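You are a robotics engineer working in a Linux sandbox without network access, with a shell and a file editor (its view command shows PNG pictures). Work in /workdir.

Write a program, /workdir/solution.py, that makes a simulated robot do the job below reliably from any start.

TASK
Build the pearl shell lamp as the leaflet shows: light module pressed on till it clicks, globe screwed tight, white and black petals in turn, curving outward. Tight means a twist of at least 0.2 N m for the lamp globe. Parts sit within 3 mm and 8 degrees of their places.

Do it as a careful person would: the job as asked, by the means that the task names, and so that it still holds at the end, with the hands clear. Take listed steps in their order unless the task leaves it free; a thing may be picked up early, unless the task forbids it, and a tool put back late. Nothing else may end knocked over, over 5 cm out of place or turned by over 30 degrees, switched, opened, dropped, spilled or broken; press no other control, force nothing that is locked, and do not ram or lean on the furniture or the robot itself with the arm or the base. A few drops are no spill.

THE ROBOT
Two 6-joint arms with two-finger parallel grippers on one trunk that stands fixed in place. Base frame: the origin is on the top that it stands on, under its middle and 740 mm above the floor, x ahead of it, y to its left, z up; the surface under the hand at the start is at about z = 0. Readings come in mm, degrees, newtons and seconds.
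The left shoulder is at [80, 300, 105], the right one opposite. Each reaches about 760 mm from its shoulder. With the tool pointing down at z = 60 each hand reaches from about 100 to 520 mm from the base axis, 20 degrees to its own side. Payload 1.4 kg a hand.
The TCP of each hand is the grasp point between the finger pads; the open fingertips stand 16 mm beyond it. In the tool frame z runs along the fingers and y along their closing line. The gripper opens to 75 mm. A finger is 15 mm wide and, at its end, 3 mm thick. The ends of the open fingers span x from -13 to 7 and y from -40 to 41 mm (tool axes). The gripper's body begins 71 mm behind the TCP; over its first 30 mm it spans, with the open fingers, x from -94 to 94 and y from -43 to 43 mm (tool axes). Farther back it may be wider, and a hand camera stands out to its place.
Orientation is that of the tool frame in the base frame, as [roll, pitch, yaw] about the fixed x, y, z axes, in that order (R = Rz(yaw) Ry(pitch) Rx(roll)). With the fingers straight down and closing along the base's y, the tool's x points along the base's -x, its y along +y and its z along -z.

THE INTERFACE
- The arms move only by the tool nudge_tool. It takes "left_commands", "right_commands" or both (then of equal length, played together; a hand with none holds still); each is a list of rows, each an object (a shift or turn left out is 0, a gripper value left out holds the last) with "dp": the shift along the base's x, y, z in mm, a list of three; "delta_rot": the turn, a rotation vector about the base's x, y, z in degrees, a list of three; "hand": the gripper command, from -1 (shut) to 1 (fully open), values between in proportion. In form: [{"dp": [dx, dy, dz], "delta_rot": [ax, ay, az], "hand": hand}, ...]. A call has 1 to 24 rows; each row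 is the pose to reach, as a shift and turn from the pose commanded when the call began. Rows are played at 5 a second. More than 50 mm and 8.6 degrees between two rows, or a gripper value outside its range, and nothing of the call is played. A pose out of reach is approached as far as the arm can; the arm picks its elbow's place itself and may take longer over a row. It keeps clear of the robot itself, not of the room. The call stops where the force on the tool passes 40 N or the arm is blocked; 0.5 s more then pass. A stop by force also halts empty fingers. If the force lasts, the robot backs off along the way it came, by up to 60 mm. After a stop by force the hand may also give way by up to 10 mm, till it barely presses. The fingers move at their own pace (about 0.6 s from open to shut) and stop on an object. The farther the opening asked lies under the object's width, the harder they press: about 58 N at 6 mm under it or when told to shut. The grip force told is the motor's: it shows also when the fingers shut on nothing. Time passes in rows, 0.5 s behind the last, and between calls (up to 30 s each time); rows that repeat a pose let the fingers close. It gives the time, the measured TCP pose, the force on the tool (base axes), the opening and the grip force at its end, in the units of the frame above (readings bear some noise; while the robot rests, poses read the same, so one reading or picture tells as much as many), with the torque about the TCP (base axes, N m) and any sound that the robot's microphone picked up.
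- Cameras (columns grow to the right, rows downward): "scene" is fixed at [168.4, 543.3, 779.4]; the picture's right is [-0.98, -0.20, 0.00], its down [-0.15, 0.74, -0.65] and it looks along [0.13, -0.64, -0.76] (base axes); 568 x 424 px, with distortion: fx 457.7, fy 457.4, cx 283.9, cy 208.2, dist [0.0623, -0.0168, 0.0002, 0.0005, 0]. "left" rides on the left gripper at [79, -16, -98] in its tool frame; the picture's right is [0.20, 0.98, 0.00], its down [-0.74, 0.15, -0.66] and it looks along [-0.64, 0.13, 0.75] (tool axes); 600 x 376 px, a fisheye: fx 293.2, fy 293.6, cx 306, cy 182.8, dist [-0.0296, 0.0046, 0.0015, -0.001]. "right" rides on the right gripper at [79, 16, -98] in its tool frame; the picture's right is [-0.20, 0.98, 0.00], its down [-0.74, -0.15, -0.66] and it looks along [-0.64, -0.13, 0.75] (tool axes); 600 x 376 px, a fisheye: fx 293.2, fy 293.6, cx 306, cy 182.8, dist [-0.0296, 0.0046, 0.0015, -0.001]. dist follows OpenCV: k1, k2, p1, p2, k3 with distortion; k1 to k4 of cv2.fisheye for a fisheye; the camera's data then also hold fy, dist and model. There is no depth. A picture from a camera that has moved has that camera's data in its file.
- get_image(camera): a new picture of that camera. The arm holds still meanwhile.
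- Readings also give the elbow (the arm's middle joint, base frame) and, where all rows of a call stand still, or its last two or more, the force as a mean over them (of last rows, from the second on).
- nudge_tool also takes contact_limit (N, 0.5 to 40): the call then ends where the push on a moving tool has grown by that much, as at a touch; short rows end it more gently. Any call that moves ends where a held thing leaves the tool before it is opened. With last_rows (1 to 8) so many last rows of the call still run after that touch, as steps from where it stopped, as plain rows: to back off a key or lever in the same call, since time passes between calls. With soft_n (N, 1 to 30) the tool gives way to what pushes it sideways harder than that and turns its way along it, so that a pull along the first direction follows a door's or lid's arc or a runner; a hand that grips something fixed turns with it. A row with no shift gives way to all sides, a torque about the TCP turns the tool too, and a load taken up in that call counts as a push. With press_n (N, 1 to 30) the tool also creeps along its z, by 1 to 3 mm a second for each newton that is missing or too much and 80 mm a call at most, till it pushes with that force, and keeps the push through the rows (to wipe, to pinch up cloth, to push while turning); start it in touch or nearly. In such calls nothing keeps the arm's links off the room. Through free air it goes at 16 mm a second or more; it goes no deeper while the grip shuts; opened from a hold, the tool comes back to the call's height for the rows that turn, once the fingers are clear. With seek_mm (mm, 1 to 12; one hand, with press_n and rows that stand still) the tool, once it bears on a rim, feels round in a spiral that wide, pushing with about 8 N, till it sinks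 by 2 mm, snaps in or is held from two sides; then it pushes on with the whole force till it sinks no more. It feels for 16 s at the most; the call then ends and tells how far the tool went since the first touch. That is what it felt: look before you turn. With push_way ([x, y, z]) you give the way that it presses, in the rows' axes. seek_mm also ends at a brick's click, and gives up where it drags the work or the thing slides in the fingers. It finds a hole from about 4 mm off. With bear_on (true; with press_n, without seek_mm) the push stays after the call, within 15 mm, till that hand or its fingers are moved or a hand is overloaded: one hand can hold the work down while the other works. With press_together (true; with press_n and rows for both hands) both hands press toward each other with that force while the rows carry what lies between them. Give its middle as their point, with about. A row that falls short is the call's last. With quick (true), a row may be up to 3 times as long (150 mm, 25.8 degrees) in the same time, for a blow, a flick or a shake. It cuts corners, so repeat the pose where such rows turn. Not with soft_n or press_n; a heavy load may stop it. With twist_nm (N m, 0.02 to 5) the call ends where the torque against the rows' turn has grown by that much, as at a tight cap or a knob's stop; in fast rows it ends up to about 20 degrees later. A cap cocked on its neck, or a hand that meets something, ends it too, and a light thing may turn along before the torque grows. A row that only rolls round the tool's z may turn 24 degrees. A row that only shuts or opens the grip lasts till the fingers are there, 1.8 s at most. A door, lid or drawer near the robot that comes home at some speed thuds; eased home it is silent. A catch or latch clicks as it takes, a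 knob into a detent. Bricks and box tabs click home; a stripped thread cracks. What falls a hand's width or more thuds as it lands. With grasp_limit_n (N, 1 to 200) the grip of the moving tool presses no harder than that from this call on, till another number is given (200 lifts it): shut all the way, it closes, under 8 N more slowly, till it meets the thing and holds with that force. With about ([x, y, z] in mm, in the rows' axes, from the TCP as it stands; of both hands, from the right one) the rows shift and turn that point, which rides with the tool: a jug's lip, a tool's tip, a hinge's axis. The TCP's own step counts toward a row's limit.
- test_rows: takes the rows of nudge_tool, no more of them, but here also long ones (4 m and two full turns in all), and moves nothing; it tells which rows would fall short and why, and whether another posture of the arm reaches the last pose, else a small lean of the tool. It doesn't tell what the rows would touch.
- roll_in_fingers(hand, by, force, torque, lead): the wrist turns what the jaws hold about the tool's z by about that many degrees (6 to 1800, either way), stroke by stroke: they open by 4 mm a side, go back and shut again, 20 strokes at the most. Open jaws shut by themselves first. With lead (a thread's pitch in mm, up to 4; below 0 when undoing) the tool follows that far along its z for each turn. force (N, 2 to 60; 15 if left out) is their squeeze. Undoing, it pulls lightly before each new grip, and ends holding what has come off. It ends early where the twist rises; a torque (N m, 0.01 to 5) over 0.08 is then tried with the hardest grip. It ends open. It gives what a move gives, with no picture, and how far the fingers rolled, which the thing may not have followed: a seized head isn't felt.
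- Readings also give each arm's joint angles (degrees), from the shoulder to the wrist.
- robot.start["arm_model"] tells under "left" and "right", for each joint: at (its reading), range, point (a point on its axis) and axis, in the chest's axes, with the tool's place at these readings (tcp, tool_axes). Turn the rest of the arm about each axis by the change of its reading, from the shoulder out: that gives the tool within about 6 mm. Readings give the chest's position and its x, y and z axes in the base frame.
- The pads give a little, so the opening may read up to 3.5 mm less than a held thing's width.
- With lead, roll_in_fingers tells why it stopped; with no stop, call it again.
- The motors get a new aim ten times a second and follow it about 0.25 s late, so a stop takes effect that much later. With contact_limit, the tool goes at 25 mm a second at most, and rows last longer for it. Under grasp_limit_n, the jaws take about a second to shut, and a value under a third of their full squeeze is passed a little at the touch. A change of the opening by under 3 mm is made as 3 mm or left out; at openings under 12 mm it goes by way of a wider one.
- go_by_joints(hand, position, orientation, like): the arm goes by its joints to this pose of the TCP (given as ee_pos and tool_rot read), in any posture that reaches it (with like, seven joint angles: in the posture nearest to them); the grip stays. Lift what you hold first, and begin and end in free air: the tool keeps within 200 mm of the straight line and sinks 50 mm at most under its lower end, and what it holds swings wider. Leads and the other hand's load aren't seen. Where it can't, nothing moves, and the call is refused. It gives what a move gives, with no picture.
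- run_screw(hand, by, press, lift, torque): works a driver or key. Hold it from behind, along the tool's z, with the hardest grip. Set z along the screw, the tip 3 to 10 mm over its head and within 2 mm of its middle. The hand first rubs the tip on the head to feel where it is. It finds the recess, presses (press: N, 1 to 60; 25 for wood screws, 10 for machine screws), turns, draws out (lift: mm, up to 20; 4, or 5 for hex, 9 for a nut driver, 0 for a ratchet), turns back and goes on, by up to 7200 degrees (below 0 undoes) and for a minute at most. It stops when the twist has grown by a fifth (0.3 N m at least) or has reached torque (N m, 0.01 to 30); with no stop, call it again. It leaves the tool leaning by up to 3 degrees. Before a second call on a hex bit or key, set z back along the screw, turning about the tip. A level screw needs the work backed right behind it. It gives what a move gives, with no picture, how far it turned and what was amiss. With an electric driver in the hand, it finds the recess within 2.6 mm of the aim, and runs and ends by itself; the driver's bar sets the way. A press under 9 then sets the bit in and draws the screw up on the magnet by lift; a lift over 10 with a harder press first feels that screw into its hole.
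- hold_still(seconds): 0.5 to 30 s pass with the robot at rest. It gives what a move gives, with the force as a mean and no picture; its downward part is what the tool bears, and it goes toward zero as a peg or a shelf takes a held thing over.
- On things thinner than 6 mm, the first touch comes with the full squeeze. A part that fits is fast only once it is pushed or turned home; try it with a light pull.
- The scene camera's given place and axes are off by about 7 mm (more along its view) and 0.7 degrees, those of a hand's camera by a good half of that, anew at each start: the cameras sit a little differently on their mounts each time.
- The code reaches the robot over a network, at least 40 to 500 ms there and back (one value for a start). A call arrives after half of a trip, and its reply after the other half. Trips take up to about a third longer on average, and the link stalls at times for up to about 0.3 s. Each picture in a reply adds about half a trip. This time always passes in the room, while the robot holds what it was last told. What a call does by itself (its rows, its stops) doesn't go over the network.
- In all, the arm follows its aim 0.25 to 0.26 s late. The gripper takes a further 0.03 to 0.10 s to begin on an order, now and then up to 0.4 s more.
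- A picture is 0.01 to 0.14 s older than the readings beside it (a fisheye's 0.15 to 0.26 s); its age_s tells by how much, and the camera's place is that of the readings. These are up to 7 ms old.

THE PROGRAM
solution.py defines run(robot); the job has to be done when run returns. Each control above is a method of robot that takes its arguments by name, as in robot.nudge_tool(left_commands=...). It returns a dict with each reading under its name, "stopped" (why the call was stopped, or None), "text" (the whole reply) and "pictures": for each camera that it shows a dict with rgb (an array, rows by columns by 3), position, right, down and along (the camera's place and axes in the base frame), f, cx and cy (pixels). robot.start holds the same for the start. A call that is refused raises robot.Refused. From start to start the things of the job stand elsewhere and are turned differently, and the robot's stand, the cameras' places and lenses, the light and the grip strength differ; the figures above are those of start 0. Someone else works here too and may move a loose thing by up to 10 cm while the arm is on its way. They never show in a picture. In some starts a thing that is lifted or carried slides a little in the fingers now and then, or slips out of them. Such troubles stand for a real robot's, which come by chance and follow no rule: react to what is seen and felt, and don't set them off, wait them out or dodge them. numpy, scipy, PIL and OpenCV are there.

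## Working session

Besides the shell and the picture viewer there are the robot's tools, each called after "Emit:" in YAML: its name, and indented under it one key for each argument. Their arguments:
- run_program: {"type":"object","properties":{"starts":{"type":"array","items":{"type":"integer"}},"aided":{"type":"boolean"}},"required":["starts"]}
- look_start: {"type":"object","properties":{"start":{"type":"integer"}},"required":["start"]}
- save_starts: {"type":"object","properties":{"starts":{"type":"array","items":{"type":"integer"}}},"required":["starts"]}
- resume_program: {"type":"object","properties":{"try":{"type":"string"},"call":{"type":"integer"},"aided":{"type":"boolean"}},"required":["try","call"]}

Start 0 reads:
time_s: 0.0
left_ee_pos: [399.9, 296.2, 117.7]
left_tool_rot: [-179.4, 0.5, -179.6]
left_ft_force: [0.1, -0.6, -0.1]
left_moment: [-0.02, 0.0, 0.01]
left_finger_gap: 75.0
left_finger_force: 0.0
left_joint angles: [0.3, 24.6, 0.0, 76.2, 78.7, 89.4, 0.6]
left_elbow: [190.0, 298.9, 345.1]
right_ee_pos: [399.8, -297.4, 130.5]
right_tool_rot: [179.6, 0.4, 179.6]
right_ft_force: [0.1, 0.5, -0.1]
right_moment: [0.04, -0.02, -0.02]
right_finger_gap: 75.0
right_finger_force: 0.0
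right_joint angles: [0.2, 24.9, 0.0, 72.8, 81.9, 89.6, 0.6]
right_elbow: [191.1, -300.1, 344.0]
chest position: [-0.0, 0.1, 105.0]
chest axes: [[1.0, 0.0, 0.0], [0.0, 1.0, 0.0], [0.0, 0.0, 1.0]]
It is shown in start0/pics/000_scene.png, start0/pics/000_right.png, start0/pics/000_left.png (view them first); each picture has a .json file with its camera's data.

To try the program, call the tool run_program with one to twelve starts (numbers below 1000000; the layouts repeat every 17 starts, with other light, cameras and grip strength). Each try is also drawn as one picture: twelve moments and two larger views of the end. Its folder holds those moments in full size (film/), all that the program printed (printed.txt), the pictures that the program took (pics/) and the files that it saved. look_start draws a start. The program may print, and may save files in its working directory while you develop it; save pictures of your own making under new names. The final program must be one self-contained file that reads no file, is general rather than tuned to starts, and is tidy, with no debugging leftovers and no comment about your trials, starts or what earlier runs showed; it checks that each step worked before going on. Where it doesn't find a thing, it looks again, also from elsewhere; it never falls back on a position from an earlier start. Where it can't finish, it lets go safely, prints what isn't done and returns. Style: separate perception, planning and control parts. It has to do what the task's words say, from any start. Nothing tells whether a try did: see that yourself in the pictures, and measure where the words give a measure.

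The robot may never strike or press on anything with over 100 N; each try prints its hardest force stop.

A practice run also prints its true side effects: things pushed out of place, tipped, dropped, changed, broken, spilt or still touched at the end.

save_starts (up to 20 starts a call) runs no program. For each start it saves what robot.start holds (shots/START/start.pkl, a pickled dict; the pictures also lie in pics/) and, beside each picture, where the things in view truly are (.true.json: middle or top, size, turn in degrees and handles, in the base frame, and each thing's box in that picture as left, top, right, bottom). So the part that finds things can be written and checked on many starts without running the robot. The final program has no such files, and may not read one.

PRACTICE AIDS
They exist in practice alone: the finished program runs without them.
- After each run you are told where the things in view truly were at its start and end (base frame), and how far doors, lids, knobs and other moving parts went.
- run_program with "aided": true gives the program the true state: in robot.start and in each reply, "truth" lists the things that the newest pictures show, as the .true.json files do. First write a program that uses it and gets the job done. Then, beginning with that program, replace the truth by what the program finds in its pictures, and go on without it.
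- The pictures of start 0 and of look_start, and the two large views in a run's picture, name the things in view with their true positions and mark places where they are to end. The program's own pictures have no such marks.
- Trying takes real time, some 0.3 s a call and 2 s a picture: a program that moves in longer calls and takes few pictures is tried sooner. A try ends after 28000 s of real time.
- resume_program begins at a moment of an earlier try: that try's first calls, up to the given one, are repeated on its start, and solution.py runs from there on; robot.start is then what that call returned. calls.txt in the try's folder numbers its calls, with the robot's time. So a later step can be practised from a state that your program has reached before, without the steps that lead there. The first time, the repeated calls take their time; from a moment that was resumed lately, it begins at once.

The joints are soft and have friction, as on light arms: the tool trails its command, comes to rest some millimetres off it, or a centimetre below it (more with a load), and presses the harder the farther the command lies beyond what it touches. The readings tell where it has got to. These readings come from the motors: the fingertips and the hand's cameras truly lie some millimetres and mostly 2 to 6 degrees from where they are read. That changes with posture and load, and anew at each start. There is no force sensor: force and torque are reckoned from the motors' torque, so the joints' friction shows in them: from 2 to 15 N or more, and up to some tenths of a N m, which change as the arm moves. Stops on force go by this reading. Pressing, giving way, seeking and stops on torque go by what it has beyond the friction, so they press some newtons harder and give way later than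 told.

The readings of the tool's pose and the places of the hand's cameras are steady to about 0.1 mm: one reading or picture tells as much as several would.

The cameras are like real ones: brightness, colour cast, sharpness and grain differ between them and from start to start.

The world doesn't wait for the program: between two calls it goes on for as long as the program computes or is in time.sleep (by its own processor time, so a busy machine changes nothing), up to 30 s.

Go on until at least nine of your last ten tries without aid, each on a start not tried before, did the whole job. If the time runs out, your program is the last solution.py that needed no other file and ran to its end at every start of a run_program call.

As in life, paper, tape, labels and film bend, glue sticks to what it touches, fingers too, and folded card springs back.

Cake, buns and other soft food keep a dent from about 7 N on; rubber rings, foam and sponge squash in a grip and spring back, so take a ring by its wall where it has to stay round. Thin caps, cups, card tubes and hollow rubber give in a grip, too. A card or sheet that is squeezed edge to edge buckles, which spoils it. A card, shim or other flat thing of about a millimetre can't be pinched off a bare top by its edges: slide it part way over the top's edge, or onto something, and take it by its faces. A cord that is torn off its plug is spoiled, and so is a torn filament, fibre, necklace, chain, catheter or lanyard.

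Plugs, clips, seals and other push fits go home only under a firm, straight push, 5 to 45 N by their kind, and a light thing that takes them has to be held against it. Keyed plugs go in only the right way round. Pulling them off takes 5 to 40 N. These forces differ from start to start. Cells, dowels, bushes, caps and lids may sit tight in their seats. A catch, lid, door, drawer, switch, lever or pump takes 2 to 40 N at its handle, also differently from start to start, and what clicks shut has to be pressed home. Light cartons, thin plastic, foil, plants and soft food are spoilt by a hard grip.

```bash
cd /workdir; ls -laR . | head -50; cat start0/pics/*.json; nproc; python3 -V; pip list 2>/dev/null
```

```text
.:
total 16
drwxr-xr-x  4 agent agent 4096 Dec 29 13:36 .
drwxr-xr-x 22 root  root  4096 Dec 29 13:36 ..
drwxr-xr-x  2 agent agent 4096 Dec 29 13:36 pics
drwxr-xr-x  3 agent agent 4096 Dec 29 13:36 start0

./pics:
total 8
drwxr-xr-x 2 agent agent 4096 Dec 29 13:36 .
drwxr-xr-x 4 agent agent 4096 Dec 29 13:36 ..

./start0:
total 12
drwxr-xr-x 3 agent agent 4096 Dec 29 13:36 .
drwxr-xr-x 4 agent agent 4096 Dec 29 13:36 ..
drwxr-xr-x 2 agent agent 4096 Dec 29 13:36 pics

./start0/pics:
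total 924
drwxr-xr-x 2 agent agent   4096 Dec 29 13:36 .
drwxr-xr-x 3 agent agent   4096 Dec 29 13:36 ..
-rw-r--r-- 1 agent agent    271 Jan  1  1970 000_left.json
-rw-r--r-- 1 agent agent 311611 Jan  1  1970 000_left.png
-rw-r--r-- 1 agent agent    272 Jan  1  1970 000_right.json
-rw-r--r-- 1 agent agent 257480 Jan  1  1970 000_right.png
-rw-r--r-- 1 agent agent    270 Jan  1  1970 000_scene.json
-rw-r--r-- 1 agent agent 348639 Jan  1  1970 000_scene.png
{"position": [321.0, 280.2, 215.3], "right": [-0.2088, 0.9779, -0.0117], "down": [0.7324, 0.1644, 0.6608], "along": [0.6481, 0.1294, -0.7505], "f": 293.2, "cx": 306.0, "cy": 182.8, "fy": 293.6, "dist": [-0.0296, 0.0046, 0.0015, -0.001], "model": "fisheye", "age_s": 0.21}{"position": [320.6, -281.4, 227.4], "right": [0.2108, 0.9776, 0.0083], "down": [0.7323, -0.1634, 0.661], "along": [0.6475, -0.1332, -0.7503], "f": 293.2, "cx": 306.0, "cy": 182.8, "fy": 293.6, "dist": [-0.0296, 0.0046, 0.0015, -0.001], "model": "fisheye", "age_s": 0.198}{"position": [168.4, 543.3, 779.4], "right": [-0.9802, -0.1979, 0.0], "down": [-0.15, 0.743, -0.6523], "along": [0.1291, -0.6394, -0.758], "f": 457.7, "cx": 283.9, "cy": 208.2, "fy": 457.4, "dist": [0.0623, -0.0168, 0.0002, 0.0005, 0], "model": "radial", "age_s": 0.097}2
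Python 3.13.15
```

View /workdir/start0/pics/000_scene.png

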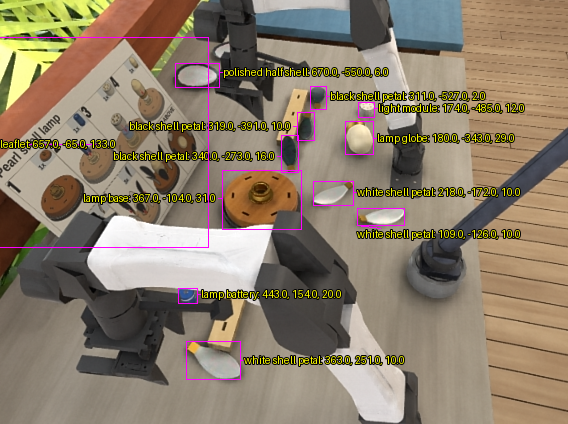

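View /workdir/start0/pics/000_right.png

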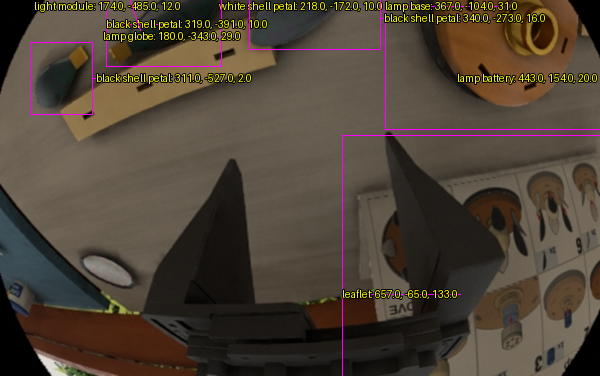

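View /workdir/start0/pics/000_left.png

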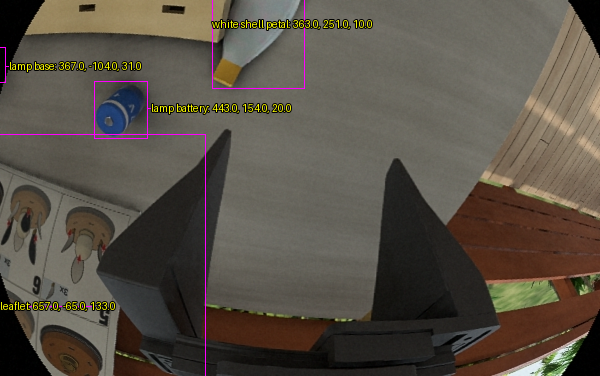

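Emit:
save_starts:
  starts: [0,1,2,3,4,5,6,7,8,9,10,11,12,13,14,15,16]

```text
shots/0: start.pkl, pics/000_scene.true.json, pics/000_right.true.json, pics/000_left.true.json
shots/1: start.pkl, pics/000_scene.true.json, pics/000_right.true.json, pics/000_left.true.json
shots/2: start.pkl, pics/000_scene.true.json, pics/000_right.true.json, pics/000_left.true.json
shots/3: start.pkl, pics/000_scene.true.json, pics/000_right.true.json, pics/000_left.true.json
shots/4: start.pkl, pics/000_scene.true.json, pics/000_right.true.json, pics/000_left.true.json
shots/5: start.pkl, pics/000_scene.true.json, pics/000_right.true.json, pics/000_left.true.json
shots/6: start.pkl, pics/000_scene.true.json, pics/000_right.true.json, pics/000_left.true.json
shots/7: start.pkl, pics/000_scene.true.json, pics/000_right.true.json, pics/000_left.true.json
shots/8: start.pkl, pics/000_scene.true.json, pics/000_right.true.json, pics/000_left.true.json
shots/9: start.pkl, pics/000_scene.true.json, pics/000_right.true.json, pics/000_left.true.json
shots/10: start.pkl, pics/000_scene.true.json, pics/000_right.true.json, pics/000_left.true.json
shots/11: start.pkl, pics/000_scene.true.json, pics/000_right.true.json, pics/000_left.true.json
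shots/12: start.pkl, pics/000_scene.true.json, pics/000_right.true.json, pics/000_left.true.json
shots/13: start.pkl, pics/000_scene.true.json, pics/000_right.true.json, pics/000_left.true.json
shots/14: start.pkl, pics/000_scene.true.json, pics/000_right.true.json, pics/000_left.true.json
shots/15: start.pkl, pics/000_scene.true.json, pics/000_right.true.json, pics/000_left.true.json
shots/16: start.pkl, pics/000_scene.true.json, pics/000_right.true.json, pics/000_left.true.json
```

Emit:
look_start:
  start: 1

```text
time_s: 0.0
left_ee_pos: [399.3, 296.6, 130.4]
left_tool_rot: [-179.4, 0.5, -179.5]
left_ft_force: [-0.3, 0.0, -0.6]
left_moment: [0.01, 0.02, 0.01]
left_finger_gap: 75.1
left_finger_force: 0.1
left_joint angles: [0.2, 24.8, 0.0, 73.0, 81.7, 89.4, 0.7]
left_elbow: [191.1, 300.0, 344.9]
right_ee_pos: [399.8, -297.4, 130.7]
right_tool_rot: [179.6, 0.5, 179.5]
right_ft_force: [0.4, -0.9, -0.5]
right_moment: [0.0, -0.02, -0.01]
right_finger_gap: 75.1
right_finger_force: 0.0
right_joint angles: [0.2, 24.9, 0.0, 72.8, 81.9, 89.6, 0.7]
right_elbow: [191.1, -300.0, 344.9]
chest position: [0.0, -0.0, 105.0]
chest axes: [[1.0, 0.0, 0.0], [0.0, 1.0, 0.0], [0.0, 0.0, 1.0]]
pictures: runs/002_start1/pics/000_scene.png, runs/002_start1/pics/000_right.png, runs/002_start1/pics/000_left.png
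```

View /workdir/runs/002_start1/pics/000_scene.png

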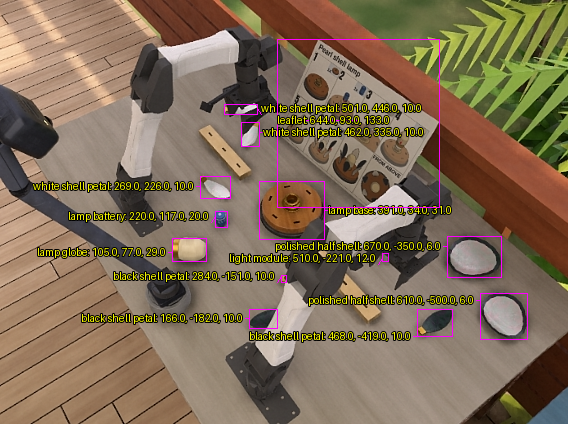

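```bash
cd /workdir; mkdir -p dev view; cat > dev/mont.py <<'E'
import pickle,numpy as np,cv2,json
ims=[]
for s in range(17):
    d=pickle.load(open(f'shots/{s}/start.pkl','rb'))
    im=d['pictures']['scene']['rgb'][:,:,::-1].copy()
    print(s,im.shape,d['pictures']['scene']['position'],d['pictures']['scene']['along'],d['pictures']['scene']['f'],d['left_ee_pos'],d['right_ee_pos'],d['chest position'])
    cv2.putText(im,str(s),(5,25),0,0.9,(0,255,255),2)
    ims.append(im)
ims.append(ims[0]*0)
for k in range(3):
    g=ims[k*6:k*6+6]
    cv2.imwrite(f'view/m{k}.png',np.vstack([np.hstack(g[:3]),np.hstack(g[3:])]))
E
python3 dev/mont.py; for s in $(seq 0 16); do echo "== $s"; python3 - <<E
import json
t={}
for c in ['scene','left','right']:
    for th in json.load(open('shots/$s/pics/000_%s.true.json'%c))['things']:
        t[(th['name'],tuple(th['centre']))]=th
for k,th in sorted(t.items()): print('  ',th['name'],th['centre'],th['size'],th['yaw'],th['tilt'],{a:b for a,b in th.items() if a not in ('name','centre','size','yaw','tilt','box','foot_top_z')})
E
done
```

```text
0 (424, 568, 3) [168.4 543.3 779.4] [ 0.1291 -0.6394 -0.758 ] 457.7 [399.9, 296.2, 117.7] [399.8, -297.4, 130.5] [-0.0, 0.1, 105.0]
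1 (424, 568, 3) [-159.9 -683.9 1226.5] [ 0.358   0.4765 -0.803 ] 568.4 [399.3, 296.6, 130.4] [399.8, -297.4, 130.7] [0.0, -0.0, 105.0]
2 (424, 568, 3) [-920.4 1212.8 1459.6] [ 0.5261 -0.5812 -0.6208] 568.4 [399.3, 296.1, 130.0] [399.8, -297.6, 130.7] [-0.1, -0.1, 105.0]
3 (424, 568, 3) [-505.7 -912.7  421.2] [ 0.6337  0.7416 -0.22  ] 568.4 [399.6, 296.5, 115.6] [399.1, -297.0, 130.6] [0.1, -0.0, 105.1]
4 (424, 568, 3) [-477.3  883.1 1366.9] [ 0.4463 -0.5132 -0.7331] 568.4 [399.9, 296.4, 133.4] [399.3, -297.0, 130.7] [-0.0, -0.0, 105.1]
5 (424, 568, 3) [-120.3 -590.7  798.4] [ 0.3281  0.623  -0.7101] 531.7 [399.7, 296.5, 115.3] [399.8, -296.8, 130.7] [0.1, -0.1, 105.2]
6 (424, 568, 3) [-263.4 -587.3  796.7] [ 0.5237  0.5285 -0.6682] 508.6 [399.6, 296.8, 130.5] [399.6, -297.2, 130.7] [0.2, 0.0, 105.0]
7 (424, 568, 3) [  56.6 -163.  1154.4] [ 0.2828  0.0647 -0.957 ] 568.4 [399.5, 296.2, 123.3] [399.9, -297.0, 130.6] [-0.1, -0.0, 104.8]
8 (424, 568, 3) [-660.3 1206.  1098.8] [ 0.5812 -0.5641 -0.5865] 568.4 [399.6, 296.5, 130.4] [400.2, -296.4, 130.6] [-0.0, -0.1, 104.9]
9 (424, 568, 3) [-262.8  711.   756.7] [ 0.5686 -0.548  -0.6135] 502.7 [397.3, 296.5, 131.4] [400.0, -296.7, 130.9] [-0.1, -0.1, 105.0]
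10 (424, 568, 3) [-270.6  431.9  769.5] [ 0.4806 -0.6146 -0.6255] 568.4 [399.0, 296.1, 130.4] [399.6, -296.6, 130.7] [0.1, 0.0, 105.0]
11 (424, 568, 3) [-313.5 1054.   976.7] [ 0.4802 -0.6195 -0.6209] 568.4 [399.9, 296.4, 129.9] [399.2, -297.3, 130.3] [0.0, 0.0, 105.0]
12 (424, 568, 3) [-373.7 -702.7 1040.9] [ 0.4549  0.5516 -0.6991] 568.4 [397.4, 296.6, 131.7] [399.6, -297.2, 130.5] [-0.1, -0.1, 105.0]
13 (424, 568, 3) [-302.4  909.3 1515.1] [ 0.3302 -0.4898 -0.8068] 568.4 [399.0, 296.9, 121.9] [399.3, -297.9, 130.9] [0.0, 0.1, 105.1]
14 (424, 568, 3) [ 30.5 420.9 881.1] [ 0.2854 -0.5385 -0.7928] 543.1 [399.4, 296.3, 129.9] [399.7, -297.0, 130.4] [0.0, -0.1, 105.1]
15 (424, 568, 3) [-238.9 -678.3  802.1] [ 0.4731  0.6072 -0.6383] 548.3 [399.3, 296.3, 119.2] [399.4, -296.9, 130.7] [-0.1, 0.0, 104.9]
16 (424, 568, 3) [-228.5  709.   787.8] [ 0.5075 -0.5151 -0.6908] 490.7 [399.7, 296.2, 130.2] [399.9, -297.2, 130.6] [0.2, -0.2, 105.0]
== 0
   black shell petal [311.0, -527.0, 2.0] [42.0, 31.0, 98.0] -172.0 75 {}
   black shell petal [319.0, -391.0, 10.0] [42.0, 31.0, 98.0] -175.0 108 {}
   black shell petal [340.0, -273.0, 16.0] [42.0, 31.0, 98.0] 16.0 91 {}
   lamp base [367.0, -104.0, 31.0] [172.0, 172.0, 62.0] 72.0 0 {}
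   lamp battery [443.0, 154.0, 20.0] [28.0, 28.0, 40.0] 60.0 0 {}
   lamp globe [180.0, -343.0, 29.0] [58.0, 58.0, 78.0] 123.0 90 {}
   leaflet [657.0, -65.0, 133.0] [420.0, 193.0, 265.0] -95.0 0 {}
   light module [174.0, -485.0, 12.0] [37.0, 37.0, 24.0] 45.0 0 {}
   polished half shell [670.0, -550.0, 6.0] [124.0, 124.0, 12.0] -90.0 0 {}
   white shell petal [109.0, -126.0, 10.0] [42.0, 31.0, 98.0] -64.0 108 {}
   white shell petal [218.0, -172.0, 10.0] [42.0, 31.0, 98.0] 132.0 108 {}
   white shell petal [363.0, 251.0, 10.0] [42.0, 31.0, 98.0] -106.0 108 {}
== 1
   black shell petal [166.0, -182.0, 10.0] [42.0, 31.0, 98.0] -102.0 108 {}
   black shell petal [284.0, -151.0, 10.0] [42.0, 31.0, 98.0] 49.0 108 {}
   black shell petal [468.0, -419.0, 10.0] [42.0, 31.0, 98.0] 88.0 108 {}
   lamp base [391.0, 34.0, 31.0] [172.0, 172.0, 62.0] 66.0 0 {}
   lamp battery [220.0, 117.0, 20.0] [28.0, 28.0, 40.0] 58.0 0 {}
   lamp globe [105.0, 77.0, 29.0] [58.0, 58.0, 78.0] -58.0 90 {}
   leaflet [644.0, 93.0, 133.0] [420.0, 193.0, 265.0] -85.0 0 {}
   light module [510.0, -221.0, 12.0] [37.0, 37.0, 24.0] -123.0 0 {}
   polished half shell [610.0, -500.0, 6.0] [108.0, 108.0, 12.0] -20.0 0 {}
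   polished half shell [670.0, -350.0, 6.0] [124.0, 124.0, 12.0] -90.0 0 {}
   white shell petal [269.0, 226.0, 10.0] [42.0, 31.0, 98.0] 16.0 108 {}
   white shell petal [462.0, 335.0, 10.0] [42.0, 31.0, 98.0] -58.0 108 {}
   white shell petal [501.0, 446.0, 10.0] [42.0, 31.0, 98.0] 68.0 108 {}
== 2
   black shell petal [213.0, -324.0, 10.0] [42.0, 31.0, 98.0] 155.0 108 {}
   black shell petal [363.0, -466.0, 16.0] [42.0, 31.0, 98.0] 180.0 89 {}
   black shell petal [482.0, -205.0, 10.0] [42.0, 31.0, 98.0] 71.0 108 {}
   lamp base [170.0, -78.0, 31.0] [172.0, 172.0, 62.0] 109.0 0 {}
   lamp battery [288.0, 86.0, 20.0] [28.0, 28.0, 40.0] -152.0 0 {}
   lamp globe [341.0, -69.0, 29.0] [58.0, 58.0, 78.0] 88.0 90 {}
   leaflet [597.0, 82.0, 133.0] [420.0, 193.0, 265.0] -86.0 0 {}
   light module [411.0, -174.0, 12.0] [37.0, 37.0, 24.0] 37.0 0 {}
   polished half shell [610.0, -600.0, 6.0] [108.0, 108.0, 12.0] -20.0 0 {}
   polished half shell [670.0, -450.0, 6.0] [124.0, 124.0, 12.0] -90.0 0 {}
   white shell petal [157.0, 103.0, 10.0] [42.0, 31.0, 98.0] -142.0 108 {}
   white shell petal [420.0, 133.0, 15.0] [42.0, 31.0, 98.0] -103.0 92 {}
   white shell petal [431.0, 244.0, 10.0] [42.0, 31.0, 98.0] -157.0 108 {}
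== 3
   black shell petal [93.0, -99.0, 10.0] [42.0, 31.0, 98.0] 96.0 108 {}
   black shell petal [208.0, -101.0, 10.0] [42.0, 31.0, 98.0] -85.0 108 {}
   black shell petal [547.0, -194.0, 10.0] [42.0, 31.0, 98.0] -87.0 108 {}
   lamp base [376.0, -18.0, 31.0] [172.0, 172.0, 62.0] 4.0 0 {}
   lamp battery [275.0, 309.0, 20.0] [28.0, 28.0, 40.0] -56.0 0 {}
   lamp globe [241.0, -251.0, 29.0] [58.0, 58.0, 78.0] -159.0 90 {}
   leaflet [634.0, 198.0, 133.0] [420.0, 193.0, 265.0] -83.0 0 {}
   light module [565.0, -113.0, 12.0] [37.0, 37.0, 24.0] -103.0 0 {}
   polished half shell [610.0, -500.0, 6.0] [108.0, 108.0, 12.0] -20.0 0 {}
   polished half shell [670.0, -350.0, 6.0] [124.0, 124.0, 12.0] -90.0 0 {}
   white shell petal [173.0, 113.0, 10.0] [42.0, 31.0, 98.0] 23.0 108 {}
   white shell petal [325.0, 158.0, 10.0] [42.0, 31.0, 98.0] 136.0 108 {}
   white shell petal [448.0, 161.0, 10.0] [42.0, 31.0, 98.0] -171.0 108 {}
== 4
   black shell petal [169.0, -312.0, 10.0] [42.0, 31.0, 98.0] 80.0 108 {}
   black shell petal [414.0, -318.0, 16.0] [42.0, 31.0, 98.0] -97.0 89 {}
   black shell petal [501.0, -415.0, 10.0] [42.0, 31.0, 98.0] 6.0 108 {}
   lamp base [219.0, 35.0, 31.0] [172.0, 172.0, 62.0] -147.0 0 {}
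   lamp battery [149.0, -132.0, 20.0] [28.0, 28.0, 40.0] -44.0 0 {}
   lamp globe [416.0, -69.0, 29.0] [58.0, 58.0, 78.0] 8.0 90 {}
   leaflet [616.0, -19.0, 133.0] [420.0, 193.0, 265.0] -89.0 0 {}
   light module [427.0, -249.0, 12.0] [37.0, 37.0, 24.0] -85.0 0 {}
   polished half shell [610.0, -650.0, 6.0] [108.0, 108.0, 12.0] -20.0 0 {}
   polished half shell [670.0, -500.0, 6.0] [124.0, 124.0, 12.0] -90.0 0 {}
   white shell petal [246.0, 231.0, 10.0] [42.0, 31.0, 98.0] -136.0 108 {}
   white shell petal [410.0, 43.0, 10.0] [42.0, 31.0, 98.0] -35.0 108 {}
   white shell petal [449.0, 167.0, 10.0] [42.0, 31.0, 98.0] 162.0 108 {}
== 5
   black shell petal [115.0, -77.0, 10.0] [42.0, 31.0, 98.0] -102.0 108 {}
   black shell petal [216.0, -21.0, 10.0] [42.0, 31.0, 98.0] -32.0 108 {}
   black shell petal [494.0, -252.0, 10.0] [42.0, 31.0, 98.0] 79.0 108 {}
   lamp base [395.0, 28.0, 31.0] [172.0, 172.0, 62.0] 164.0 0 {}
   lamp battery [205.0, -175.0, 20.0] [28.0, 28.0, 40.0] 8.0 0 {}
   lamp globe [318.0, -346.0, 29.0] [58.0, 58.0, 78.0] -73.0 90 {}
   leaflet [664.0, 128.0, 133.0] [420.0, 193.0, 265.0] -90.0 0 {}
   light module [139.0, 56.0, 12.0] [37.0, 37.0, 24.0] 95.0 0 {}
   polished half shell [610.0, -500.0, 6.0] [108.0, 108.0, 12.0] -20.0 0 {}
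   polished half shell [670.0, -350.0, 6.0] [124.0, 124.0, 12.0] -90.0 0 {}
   white shell petal [110.0, 117.0, 10.0] [42.0, 31.0, 98.0] 10.0 108 {}
   white shell petal [267.0, 262.0, 10.0] [42.0, 31.0, 98.0] -133.0 108 {}
   white shell petal [449.0, 348.0, 10.0] [42.0, 31.0, 98.0] 13.0 108 {}
== 6
   black shell petal [296.0, -278.0, 10.0] [42.0, 31.0, 98.0] -48.0 108 {}
   black shell petal [313.0, -446.0, 10.0] [42.0, 31.0, 98.0] 14.0 108 {}
   black shell petal [351.0, -267.0, 16.0] [42.0, 31.0, 98.0] 96.0 78 {}
   lamp base [417.0, 17.0, 31.0] [172.0, 172.0, 62.0] -11.0 0 {}
   lamp battery [496.0, 235.0, 20.0] [28.0, 28.0, 40.0] -177.0 0 {}
   lamp globe [231.0, -76.0, 29.0] [58.0, 58.0, 78.0] 98.0 90 {}
   leaflet [650.0, 80.0, 133.0] [420.0, 193.0, 265.0] -95.0 0 {}
   light module [72.0, -132.0, 12.0] [37.0, 37.0, 24.0] 130.0 0 {}
   polished half shell [610.0, -600.0, 6.0] [108.0, 108.0, 12.0] -20.0 0 {}
   polished half shell [670.0, -450.0, 6.0] [124.0, 124.0, 12.0] -90.0 0 {}
   white shell petal [115.0, -17.0, 10.0] [42.0, 31.0, 98.0] -120.0 108 {}
   white shell petal [272.0, 51.0, 10.0] [42.0, 31.0, 98.0] 145.0 108 {}
   white shell petal [280.0, 396.0, 10.0] [42.0, 31.0, 98.0] 78.0 108 {}
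== 7
   black shell petal [322.0, -127.0, 10.0] [42.0, 31.0, 98.0] -170.0 108 {}
   black shell petal [433.0, -186.0, 10.0] [42.0, 31.0, 98.0] -121.0 108 {}
   black shell petal [515.0, -443.0, 10.0] [42.0, 31.0, 98.0] 92.0 108 {}
   lamp base [160.0, 23.0, 31.0] [172.0, 172.0, 62.0] -81.0 0 {}
   lamp battery [504.0, -32.0, 20.0] [28.0, 28.0, 40.0] 177.0 0 {}
   lamp globe [479.0, 51.0, 29.0] [58.0, 58.0, 78.0] 112.0 90 {}
   leaflet [658.0, 116.0, 133.0] [420.0, 193.0, 265.0] -86.0 0 {}
   light module [321.0, 120.0, 12.0] [37.0, 37.0, 24.0] -67.0 0 {}
   polished half shell [610.0, -550.0, 6.0] [108.0, 108.0, 12.0] -20.0 0 {}
   polished half shell [670.0, -400.0, 6.0] [124.0, 124.0, 12.0] -90.0 0 {}
   white shell petal [337.0, -2.0, 10.0] [42.0, 31.0, 98.0] 28.0 108 {}
   white shell petal [462.0, 302.0, 10.0] [42.0, 31.0, 98.0] 4.0 108 {}
   white shell petal [466.0, 162.0, 10.0] [42.0, 31.0, 98.0] 104.0 108 {}
== 8
   black shell petal [255.0, -27.0, 10.0] [42.0, 31.0, 98.0] -33.0 108 {}
   black shell petal [453.0, 40.0, 10.0] [42.0, 31.0, 98.0] 47.0 108 {}
   black shell petal [480.0, -91.0, 10.0] [42.0, 31.0, 98.0] -46.0 108 {}
   lamp base [390.0, 248.0, 31.0] [172.0, 172.0, 62.0] 105.0 0 {}
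   lamp battery [147.0, 341.0, 20.0] [28.0, 28.0, 40.0] 97.0 0 {}
   lamp globe [191.0, 158.0, 29.0] [58.0, 58.0, 78.0] -133.0 90 {}
   leaflet [616.0, 333.0, 133.0] [420.0, 193.0, 265.0] -89.0 0 {}
   light module [77.0, 84.0, 12.0] [37.0, 37.0, 24.0] 75.0 0 {}
   polished half shell [610.0, -300.0, 6.0] [108.0, 108.0, 12.0] -20.0 0 {}
   polished half shell [670.0, -150.0, 6.0] [124.0, 124.0, 12.0] -90.0 0 {}
   white shell petal [182.0, 490.0, 10.0] [42.0, 31.0, 98.0] -16.0 108 {}
   white shell petal [326.0, 391.0, 10.0] [42.0, 31.0, 98.0] -93.0 108 {}
   white shell petal [352.0, 467.0, 16.0] [42.0, 31.0, 98.0] -73.0 70 {}
== 9
   black shell petal [298.0, -55.0, 2.0] [42.0, 31.0, 98.0] 157.0 75 {}
   black shell petal [366.0, -303.0, 10.0] [42.0, 31.0, 98.0] -91.0 108 {}
   black shell petal [473.0, -88.0, 10.0] [42.0, 31.0, 98.0] -4.0 108 {}
   lamp base [379.0, 136.0, 31.0] [172.0, 172.0, 62.0] 166.0 0 {}
   lamp battery [180.0, -17.0, 20.0] [28.0, 28.0, 40.0] -173.0 0 {}
   lamp globe [238.0, -136.0, 29.0] [58.0, 58.0, 78.0] 158.0 90 {}
   leaflet [636.0, 368.0, 133.0] [420.0, 193.0, 265.0] -83.0 0 {}
   light module [466.0, 316.0, 12.0] [37.0, 37.0, 24.0] -121.0 0 {}
   polished half shell [610.0, -400.0, 6.0] [108.0, 108.0, 12.0] -20.0 0 {}
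   polished half shell [670.0, -250.0, 6.0] [124.0, 124.0, 12.0] -90.0 0 {}
   white shell petal [164.0, 97.0, 10.0] [42.0, 31.0, 98.0] 79.0 108 {}
   white shell petal [297.0, 377.0, 10.0] [42.0, 31.0, 98.0] -23.0 108 {}
   white shell petal [405.0, 559.0, 10.0] [42.0, 31.0, 98.0] 109.0 108 {}
== 10
   black shell petal [247.0, -626.0, 10.0] [42.0, 31.0, 98.0] -33.0 108 {}
   black shell petal [285.0, -497.0, 10.0] [42.0, 31.0, 98.0] 157.0 108 {}
   black shell petal [485.0, -548.0, 10.0] [42.0, 31.0, 98.0] 172.0 108 {}
   lamp base [328.0, -203.0, 31.0] [172.0, 172.0, 62.0] -44.0 0 {}
   lamp battery [257.0, 53.0, 20.0] [28.0, 28.0, 40.0] -17.0 0 {}
   lamp globe [124.0, -497.0, 29.0] [58.0, 58.0, 78.0] -174.0 90 {}
   leaflet [632.0, -185.0, 133.0] [420.0, 193.0, 265.0] -90.0 0 {}
   light module [425.0, -379.0, 12.0] [37.0, 37.0, 24.0] -98.0 0 {}
   white shell petal [126.0, -189.0, 10.0] [42.0, 31.0, 98.0] 172.0 108 {}
   white shell petal [159.0, -10.0, 10.0] [42.0, 31.0, 98.0] 96.0 108 {}
   white shell petal [466.0, 45.0, 10.0] [42.0, 31.0, 98.0] -125.0 108 {}
== 11
   black shell petal [223.0, -112.0, 10.0] [42.0, 31.0, 98.0] -176.0 108 {}
   black shell petal [312.0, -147.0, 10.0] [42.0, 31.0, 98.0] 43.0 108 {}
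   black shell petal [428.0, -178.0, 10.0] [42.0, 31.0, 98.0] -13.0 108 {}
   lamp base [190.0, 104.0, 31.0] [172.0, 172.0, 62.0] 73.0 0 {}
   lamp battery [287.0, 531.0, 20.0] [28.0, 28.0, 40.0] -104.0 0 {}
   lamp globe [491.0, 52.0, 29.0] [58.0, 58.0, 78.0] -3.0 90 {}
   leaflet [610.0, 394.0, 133.0] [420.0, 193.0, 265.0] -102.0 0 {}
   light module [427.0, 304.0, 12.0] [37.0, 37.0, 24.0] 167.0 0 {}
   polished half shell [610.0, -300.0, 6.0] [108.0, 108.0, 12.0] -20.0 0 {}
   polished half shell [670.0, -150.0, 6.0] [124.0, 124.0, 12.0] -90.0 0 {}
   white shell petal [144.0, 367.0, 10.0] [42.0, 31.0, 98.0] 174.0 108 {}
   white shell petal [247.0, 336.0, 10.0] [42.0, 31.0, 98.0] 151.0 108 {}
   white shell petal [386.0, 194.0, 10.0] [42.0, 31.0, 98.0] 12.0 108 {}
== 12
   black shell petal [185.0, 1.0, 10.0] [42.0, 31.0, 98.0] -147.0 108 {}
   black shell petal [253.0, -302.0, 10.0] [42.0, 31.0, 98.0] 46.0 108 {}
   black shell petal [285.0, -196.0, 10.0] [42.0, 31.0, 98.0] 85.0 108 {}
   lamp base [356.0, -13.0, 31.0] [172.0, 172.0, 62.0] -98.0 0 {}
   lamp battery [102.0, -37.0, 20.0] [28.0, 28.0, 40.0] -146.0 0 {}
   lamp globe [179.0, -152.0, 29.0] [58.0, 58.0, 78.0] -74.0 90 {}
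   leaflet [602.0, 113.0, 133.0] [420.0, 193.0, 265.0] -94.0 0 {}
   light module [470.0, -200.0, 12.0] [37.0, 37.0, 24.0] -144.0 0 {}
   polished half shell [610.0, -550.0, 6.0] [108.0, 108.0, 12.0] -20.0 0 {}
   polished half shell [670.0, -400.0, 6.0] [124.0, 124.0, 12.0] -90.0 0 {}
   white shell petal [173.0, 154.0, 10.0] [42.0, 31.0, 98.0] -19.0 108 {}
   white shell petal [250.0, 195.0, 10.0] [42.0, 31.0, 98.0] -109.0 108 {}
   white shell petal [310.0, 109.0, 10.0] [42.0, 31.0, 98.0] 108.0 108 {}
== 13
   black shell petal [317.0, -126.0, 10.0] [42.0, 31.0, 98.0] -12.0 108 {}
   black shell petal [319.0, -314.0, 10.0] [42.0, 31.0, 98.0] -163.0 108 {}
   black shell petal [461.0, -212.0, 10.0] [42.0, 31.0, 98.0] 29.0 108 {}
   lamp base [305.0, 54.0, 31.0] [172.0, 172.0, 62.0] 174.0 0 {}
   lamp battery [284.0, 215.0, 20.0] [28.0, 28.0, 40.0] 153.0 0 {}
   lamp globe [127.0, 92.0, 29.0] [58.0, 58.0, 78.0] 127.0 90 {}
   leaflet [632.0, 174.0, 133.0] [420.0, 193.0, 265.0] -86.0 0 {}
   light module [199.0, -139.0, 12.0] [37.0, 37.0, 24.0] 4.0 0 {}
   polished half shell [610.0, -500.0, 6.0] [108.0, 108.0, 12.0] -20.0 0 {}
   polished half shell [670.0, -350.0, 6.0] [124.0, 124.0, 12.0] -90.0 0 {}
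   white shell petal [224.0, 383.0, 10.0] [42.0, 31.0, 98.0] -22.0 108 {}
   white shell petal [402.0, 309.0, 10.0] [42.0, 31.0, 98.0] 171.0 108 {}
   white shell petal [424.0, 452.0, 10.0] [42.0, 31.0, 98.0] -48.0 108 {}
== 14
   black shell petal [202.0, -332.0, 10.0] [42.0, 31.0, 98.0] -76.0 108 {}
   black shell petal [309.0, -513.0, 10.0] [42.0, 31.0, 98.0] 29.0 108 {}
   black shell petal [417.0, -481.0, 10.0] [42.0, 31.0, 98.0] 151.0 108 {}
   lamp base [377.0, -178.0, 31.0] [172.0, 172.0, 62.0] 82.0 0 {}
   lamp battery [212.0, 132.0, 20.0] [28.0, 28.0, 40.0] 53.0 0 {}
   lamp globe [185.0, -214.0, 29.0] [58.0, 58.0, 78.0] 43.0 90 {}
   leaflet [618.0, 63.0, 133.0] [420.0, 193.0, 265.0] -83.0 0 {}
   light module [249.0, 45.0, 12.0] [37.0, 37.0, 24.0] 29.0 0 {}
   polished half shell [670.0, -550.0, 6.0] [124.0, 124.0, 12.0] -90.0 0 {}
   white shell petal [133.0, -64.0, 10.0] [42.0, 31.0, 98.0] -13.0 108 {}
   white shell petal [219.0, -105.0, 10.0] [42.0, 31.0, 98.0] 29.0 108 {}
   white shell petal [422.0, 20.0, 10.0] [42.0, 31.0, 98.0] 174.0 108 {}
== 15
   black shell petal [76.0, -157.0, 10.0] [42.0, 31.0, 98.0] 75.0 108 {}
   black shell petal [188.0, -248.0, 10.0] [42.0, 31.0, 98.0] -161.0 108 {}
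   black shell petal [377.0, -399.0, 10.0] [42.0, 31.0, 98.0] -145.0 108 {}
   lamp base [328.0, -21.0, 31.0] [172.0, 172.0, 62.0] -74.0 0 {}
   lamp battery [201.0, 203.0, 20.0] [28.0, 28.0, 40.0] -63.0 0 {}
   lamp globe [497.0, -184.0, 29.0] [58.0, 58.0, 78.0] 79.0 90 {}
   leaflet [588.0, 151.0, 133.0] [420.0, 193.0, 265.0] -95.0 0 {}
   light module [309.0, 129.0, 12.0] [37.0, 37.0, 24.0] -8.0 0 {}
   polished half shell [560.0, -550.0, 6.0] [108.0, 108.0, 12.0] -20.0 0 {}
   polished half shell [620.0, -400.0, 6.0] [124.0, 124.0, 12.0] -90.0 0 {}
   white shell petal [144.0, 60.0, 10.0] [42.0, 31.0, 98.0] 154.0 108 {}
   white shell petal [244.0, 135.0, 15.0] [42.0, 31.0, 98.0] 81.0 91 {}
   white shell petal [394.0, 201.0, 10.0] [42.0, 31.0, 98.0] -18.0 108 {}
== 16
   black shell petal [246.0, -150.0, 10.0] [42.0, 31.0, 98.0] 8.0 108 {}
   black shell petal [352.0, 27.0, 16.0] [42.0, 31.0, 98.0] -4.0 90 {}
   black shell petal [364.0, -124.0, 17.0] [42.0, 31.0, 98.0] 75.0 71 {}
   lamp base [192.0, 44.0, 31.0] [172.0, 172.0, 62.0] 164.0 0 {}
   lamp battery [254.0, 515.0, 20.0] [28.0, 28.0, 40.0] -19.0 0 {}
   lamp globe [207.0, 251.0, 29.0] [58.0, 58.0, 78.0] -17.0 90 {}
   leaflet [606.0, 373.0, 133.0] [420.0, 193.0, 265.0] -90.0 0 {}
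   light module [120.0, -99.0, 12.0] [37.0, 37.0, 24.0] -3.0 0 {}
   polished half shell [610.0, -400.0, 6.0] [108.0, 108.0, 12.0] -20.0 0 {}
   polished half shell [670.0, -250.0, 6.0] [124.0, 124.0, 12.0] -90.0 0 {}
   white shell petal [214.0, 403.0, 10.0] [42.0, 31.0, 98.0] -32.0 108 {}
   white shell petal [437.0, 450.0, 10.0] [42.0, 31.0, 98.0] -56.0 108 {}
   white shell petal [452.0, 113.0, 10.0] [42.0, 31.0, 98.0] -23.0 108 {}
```

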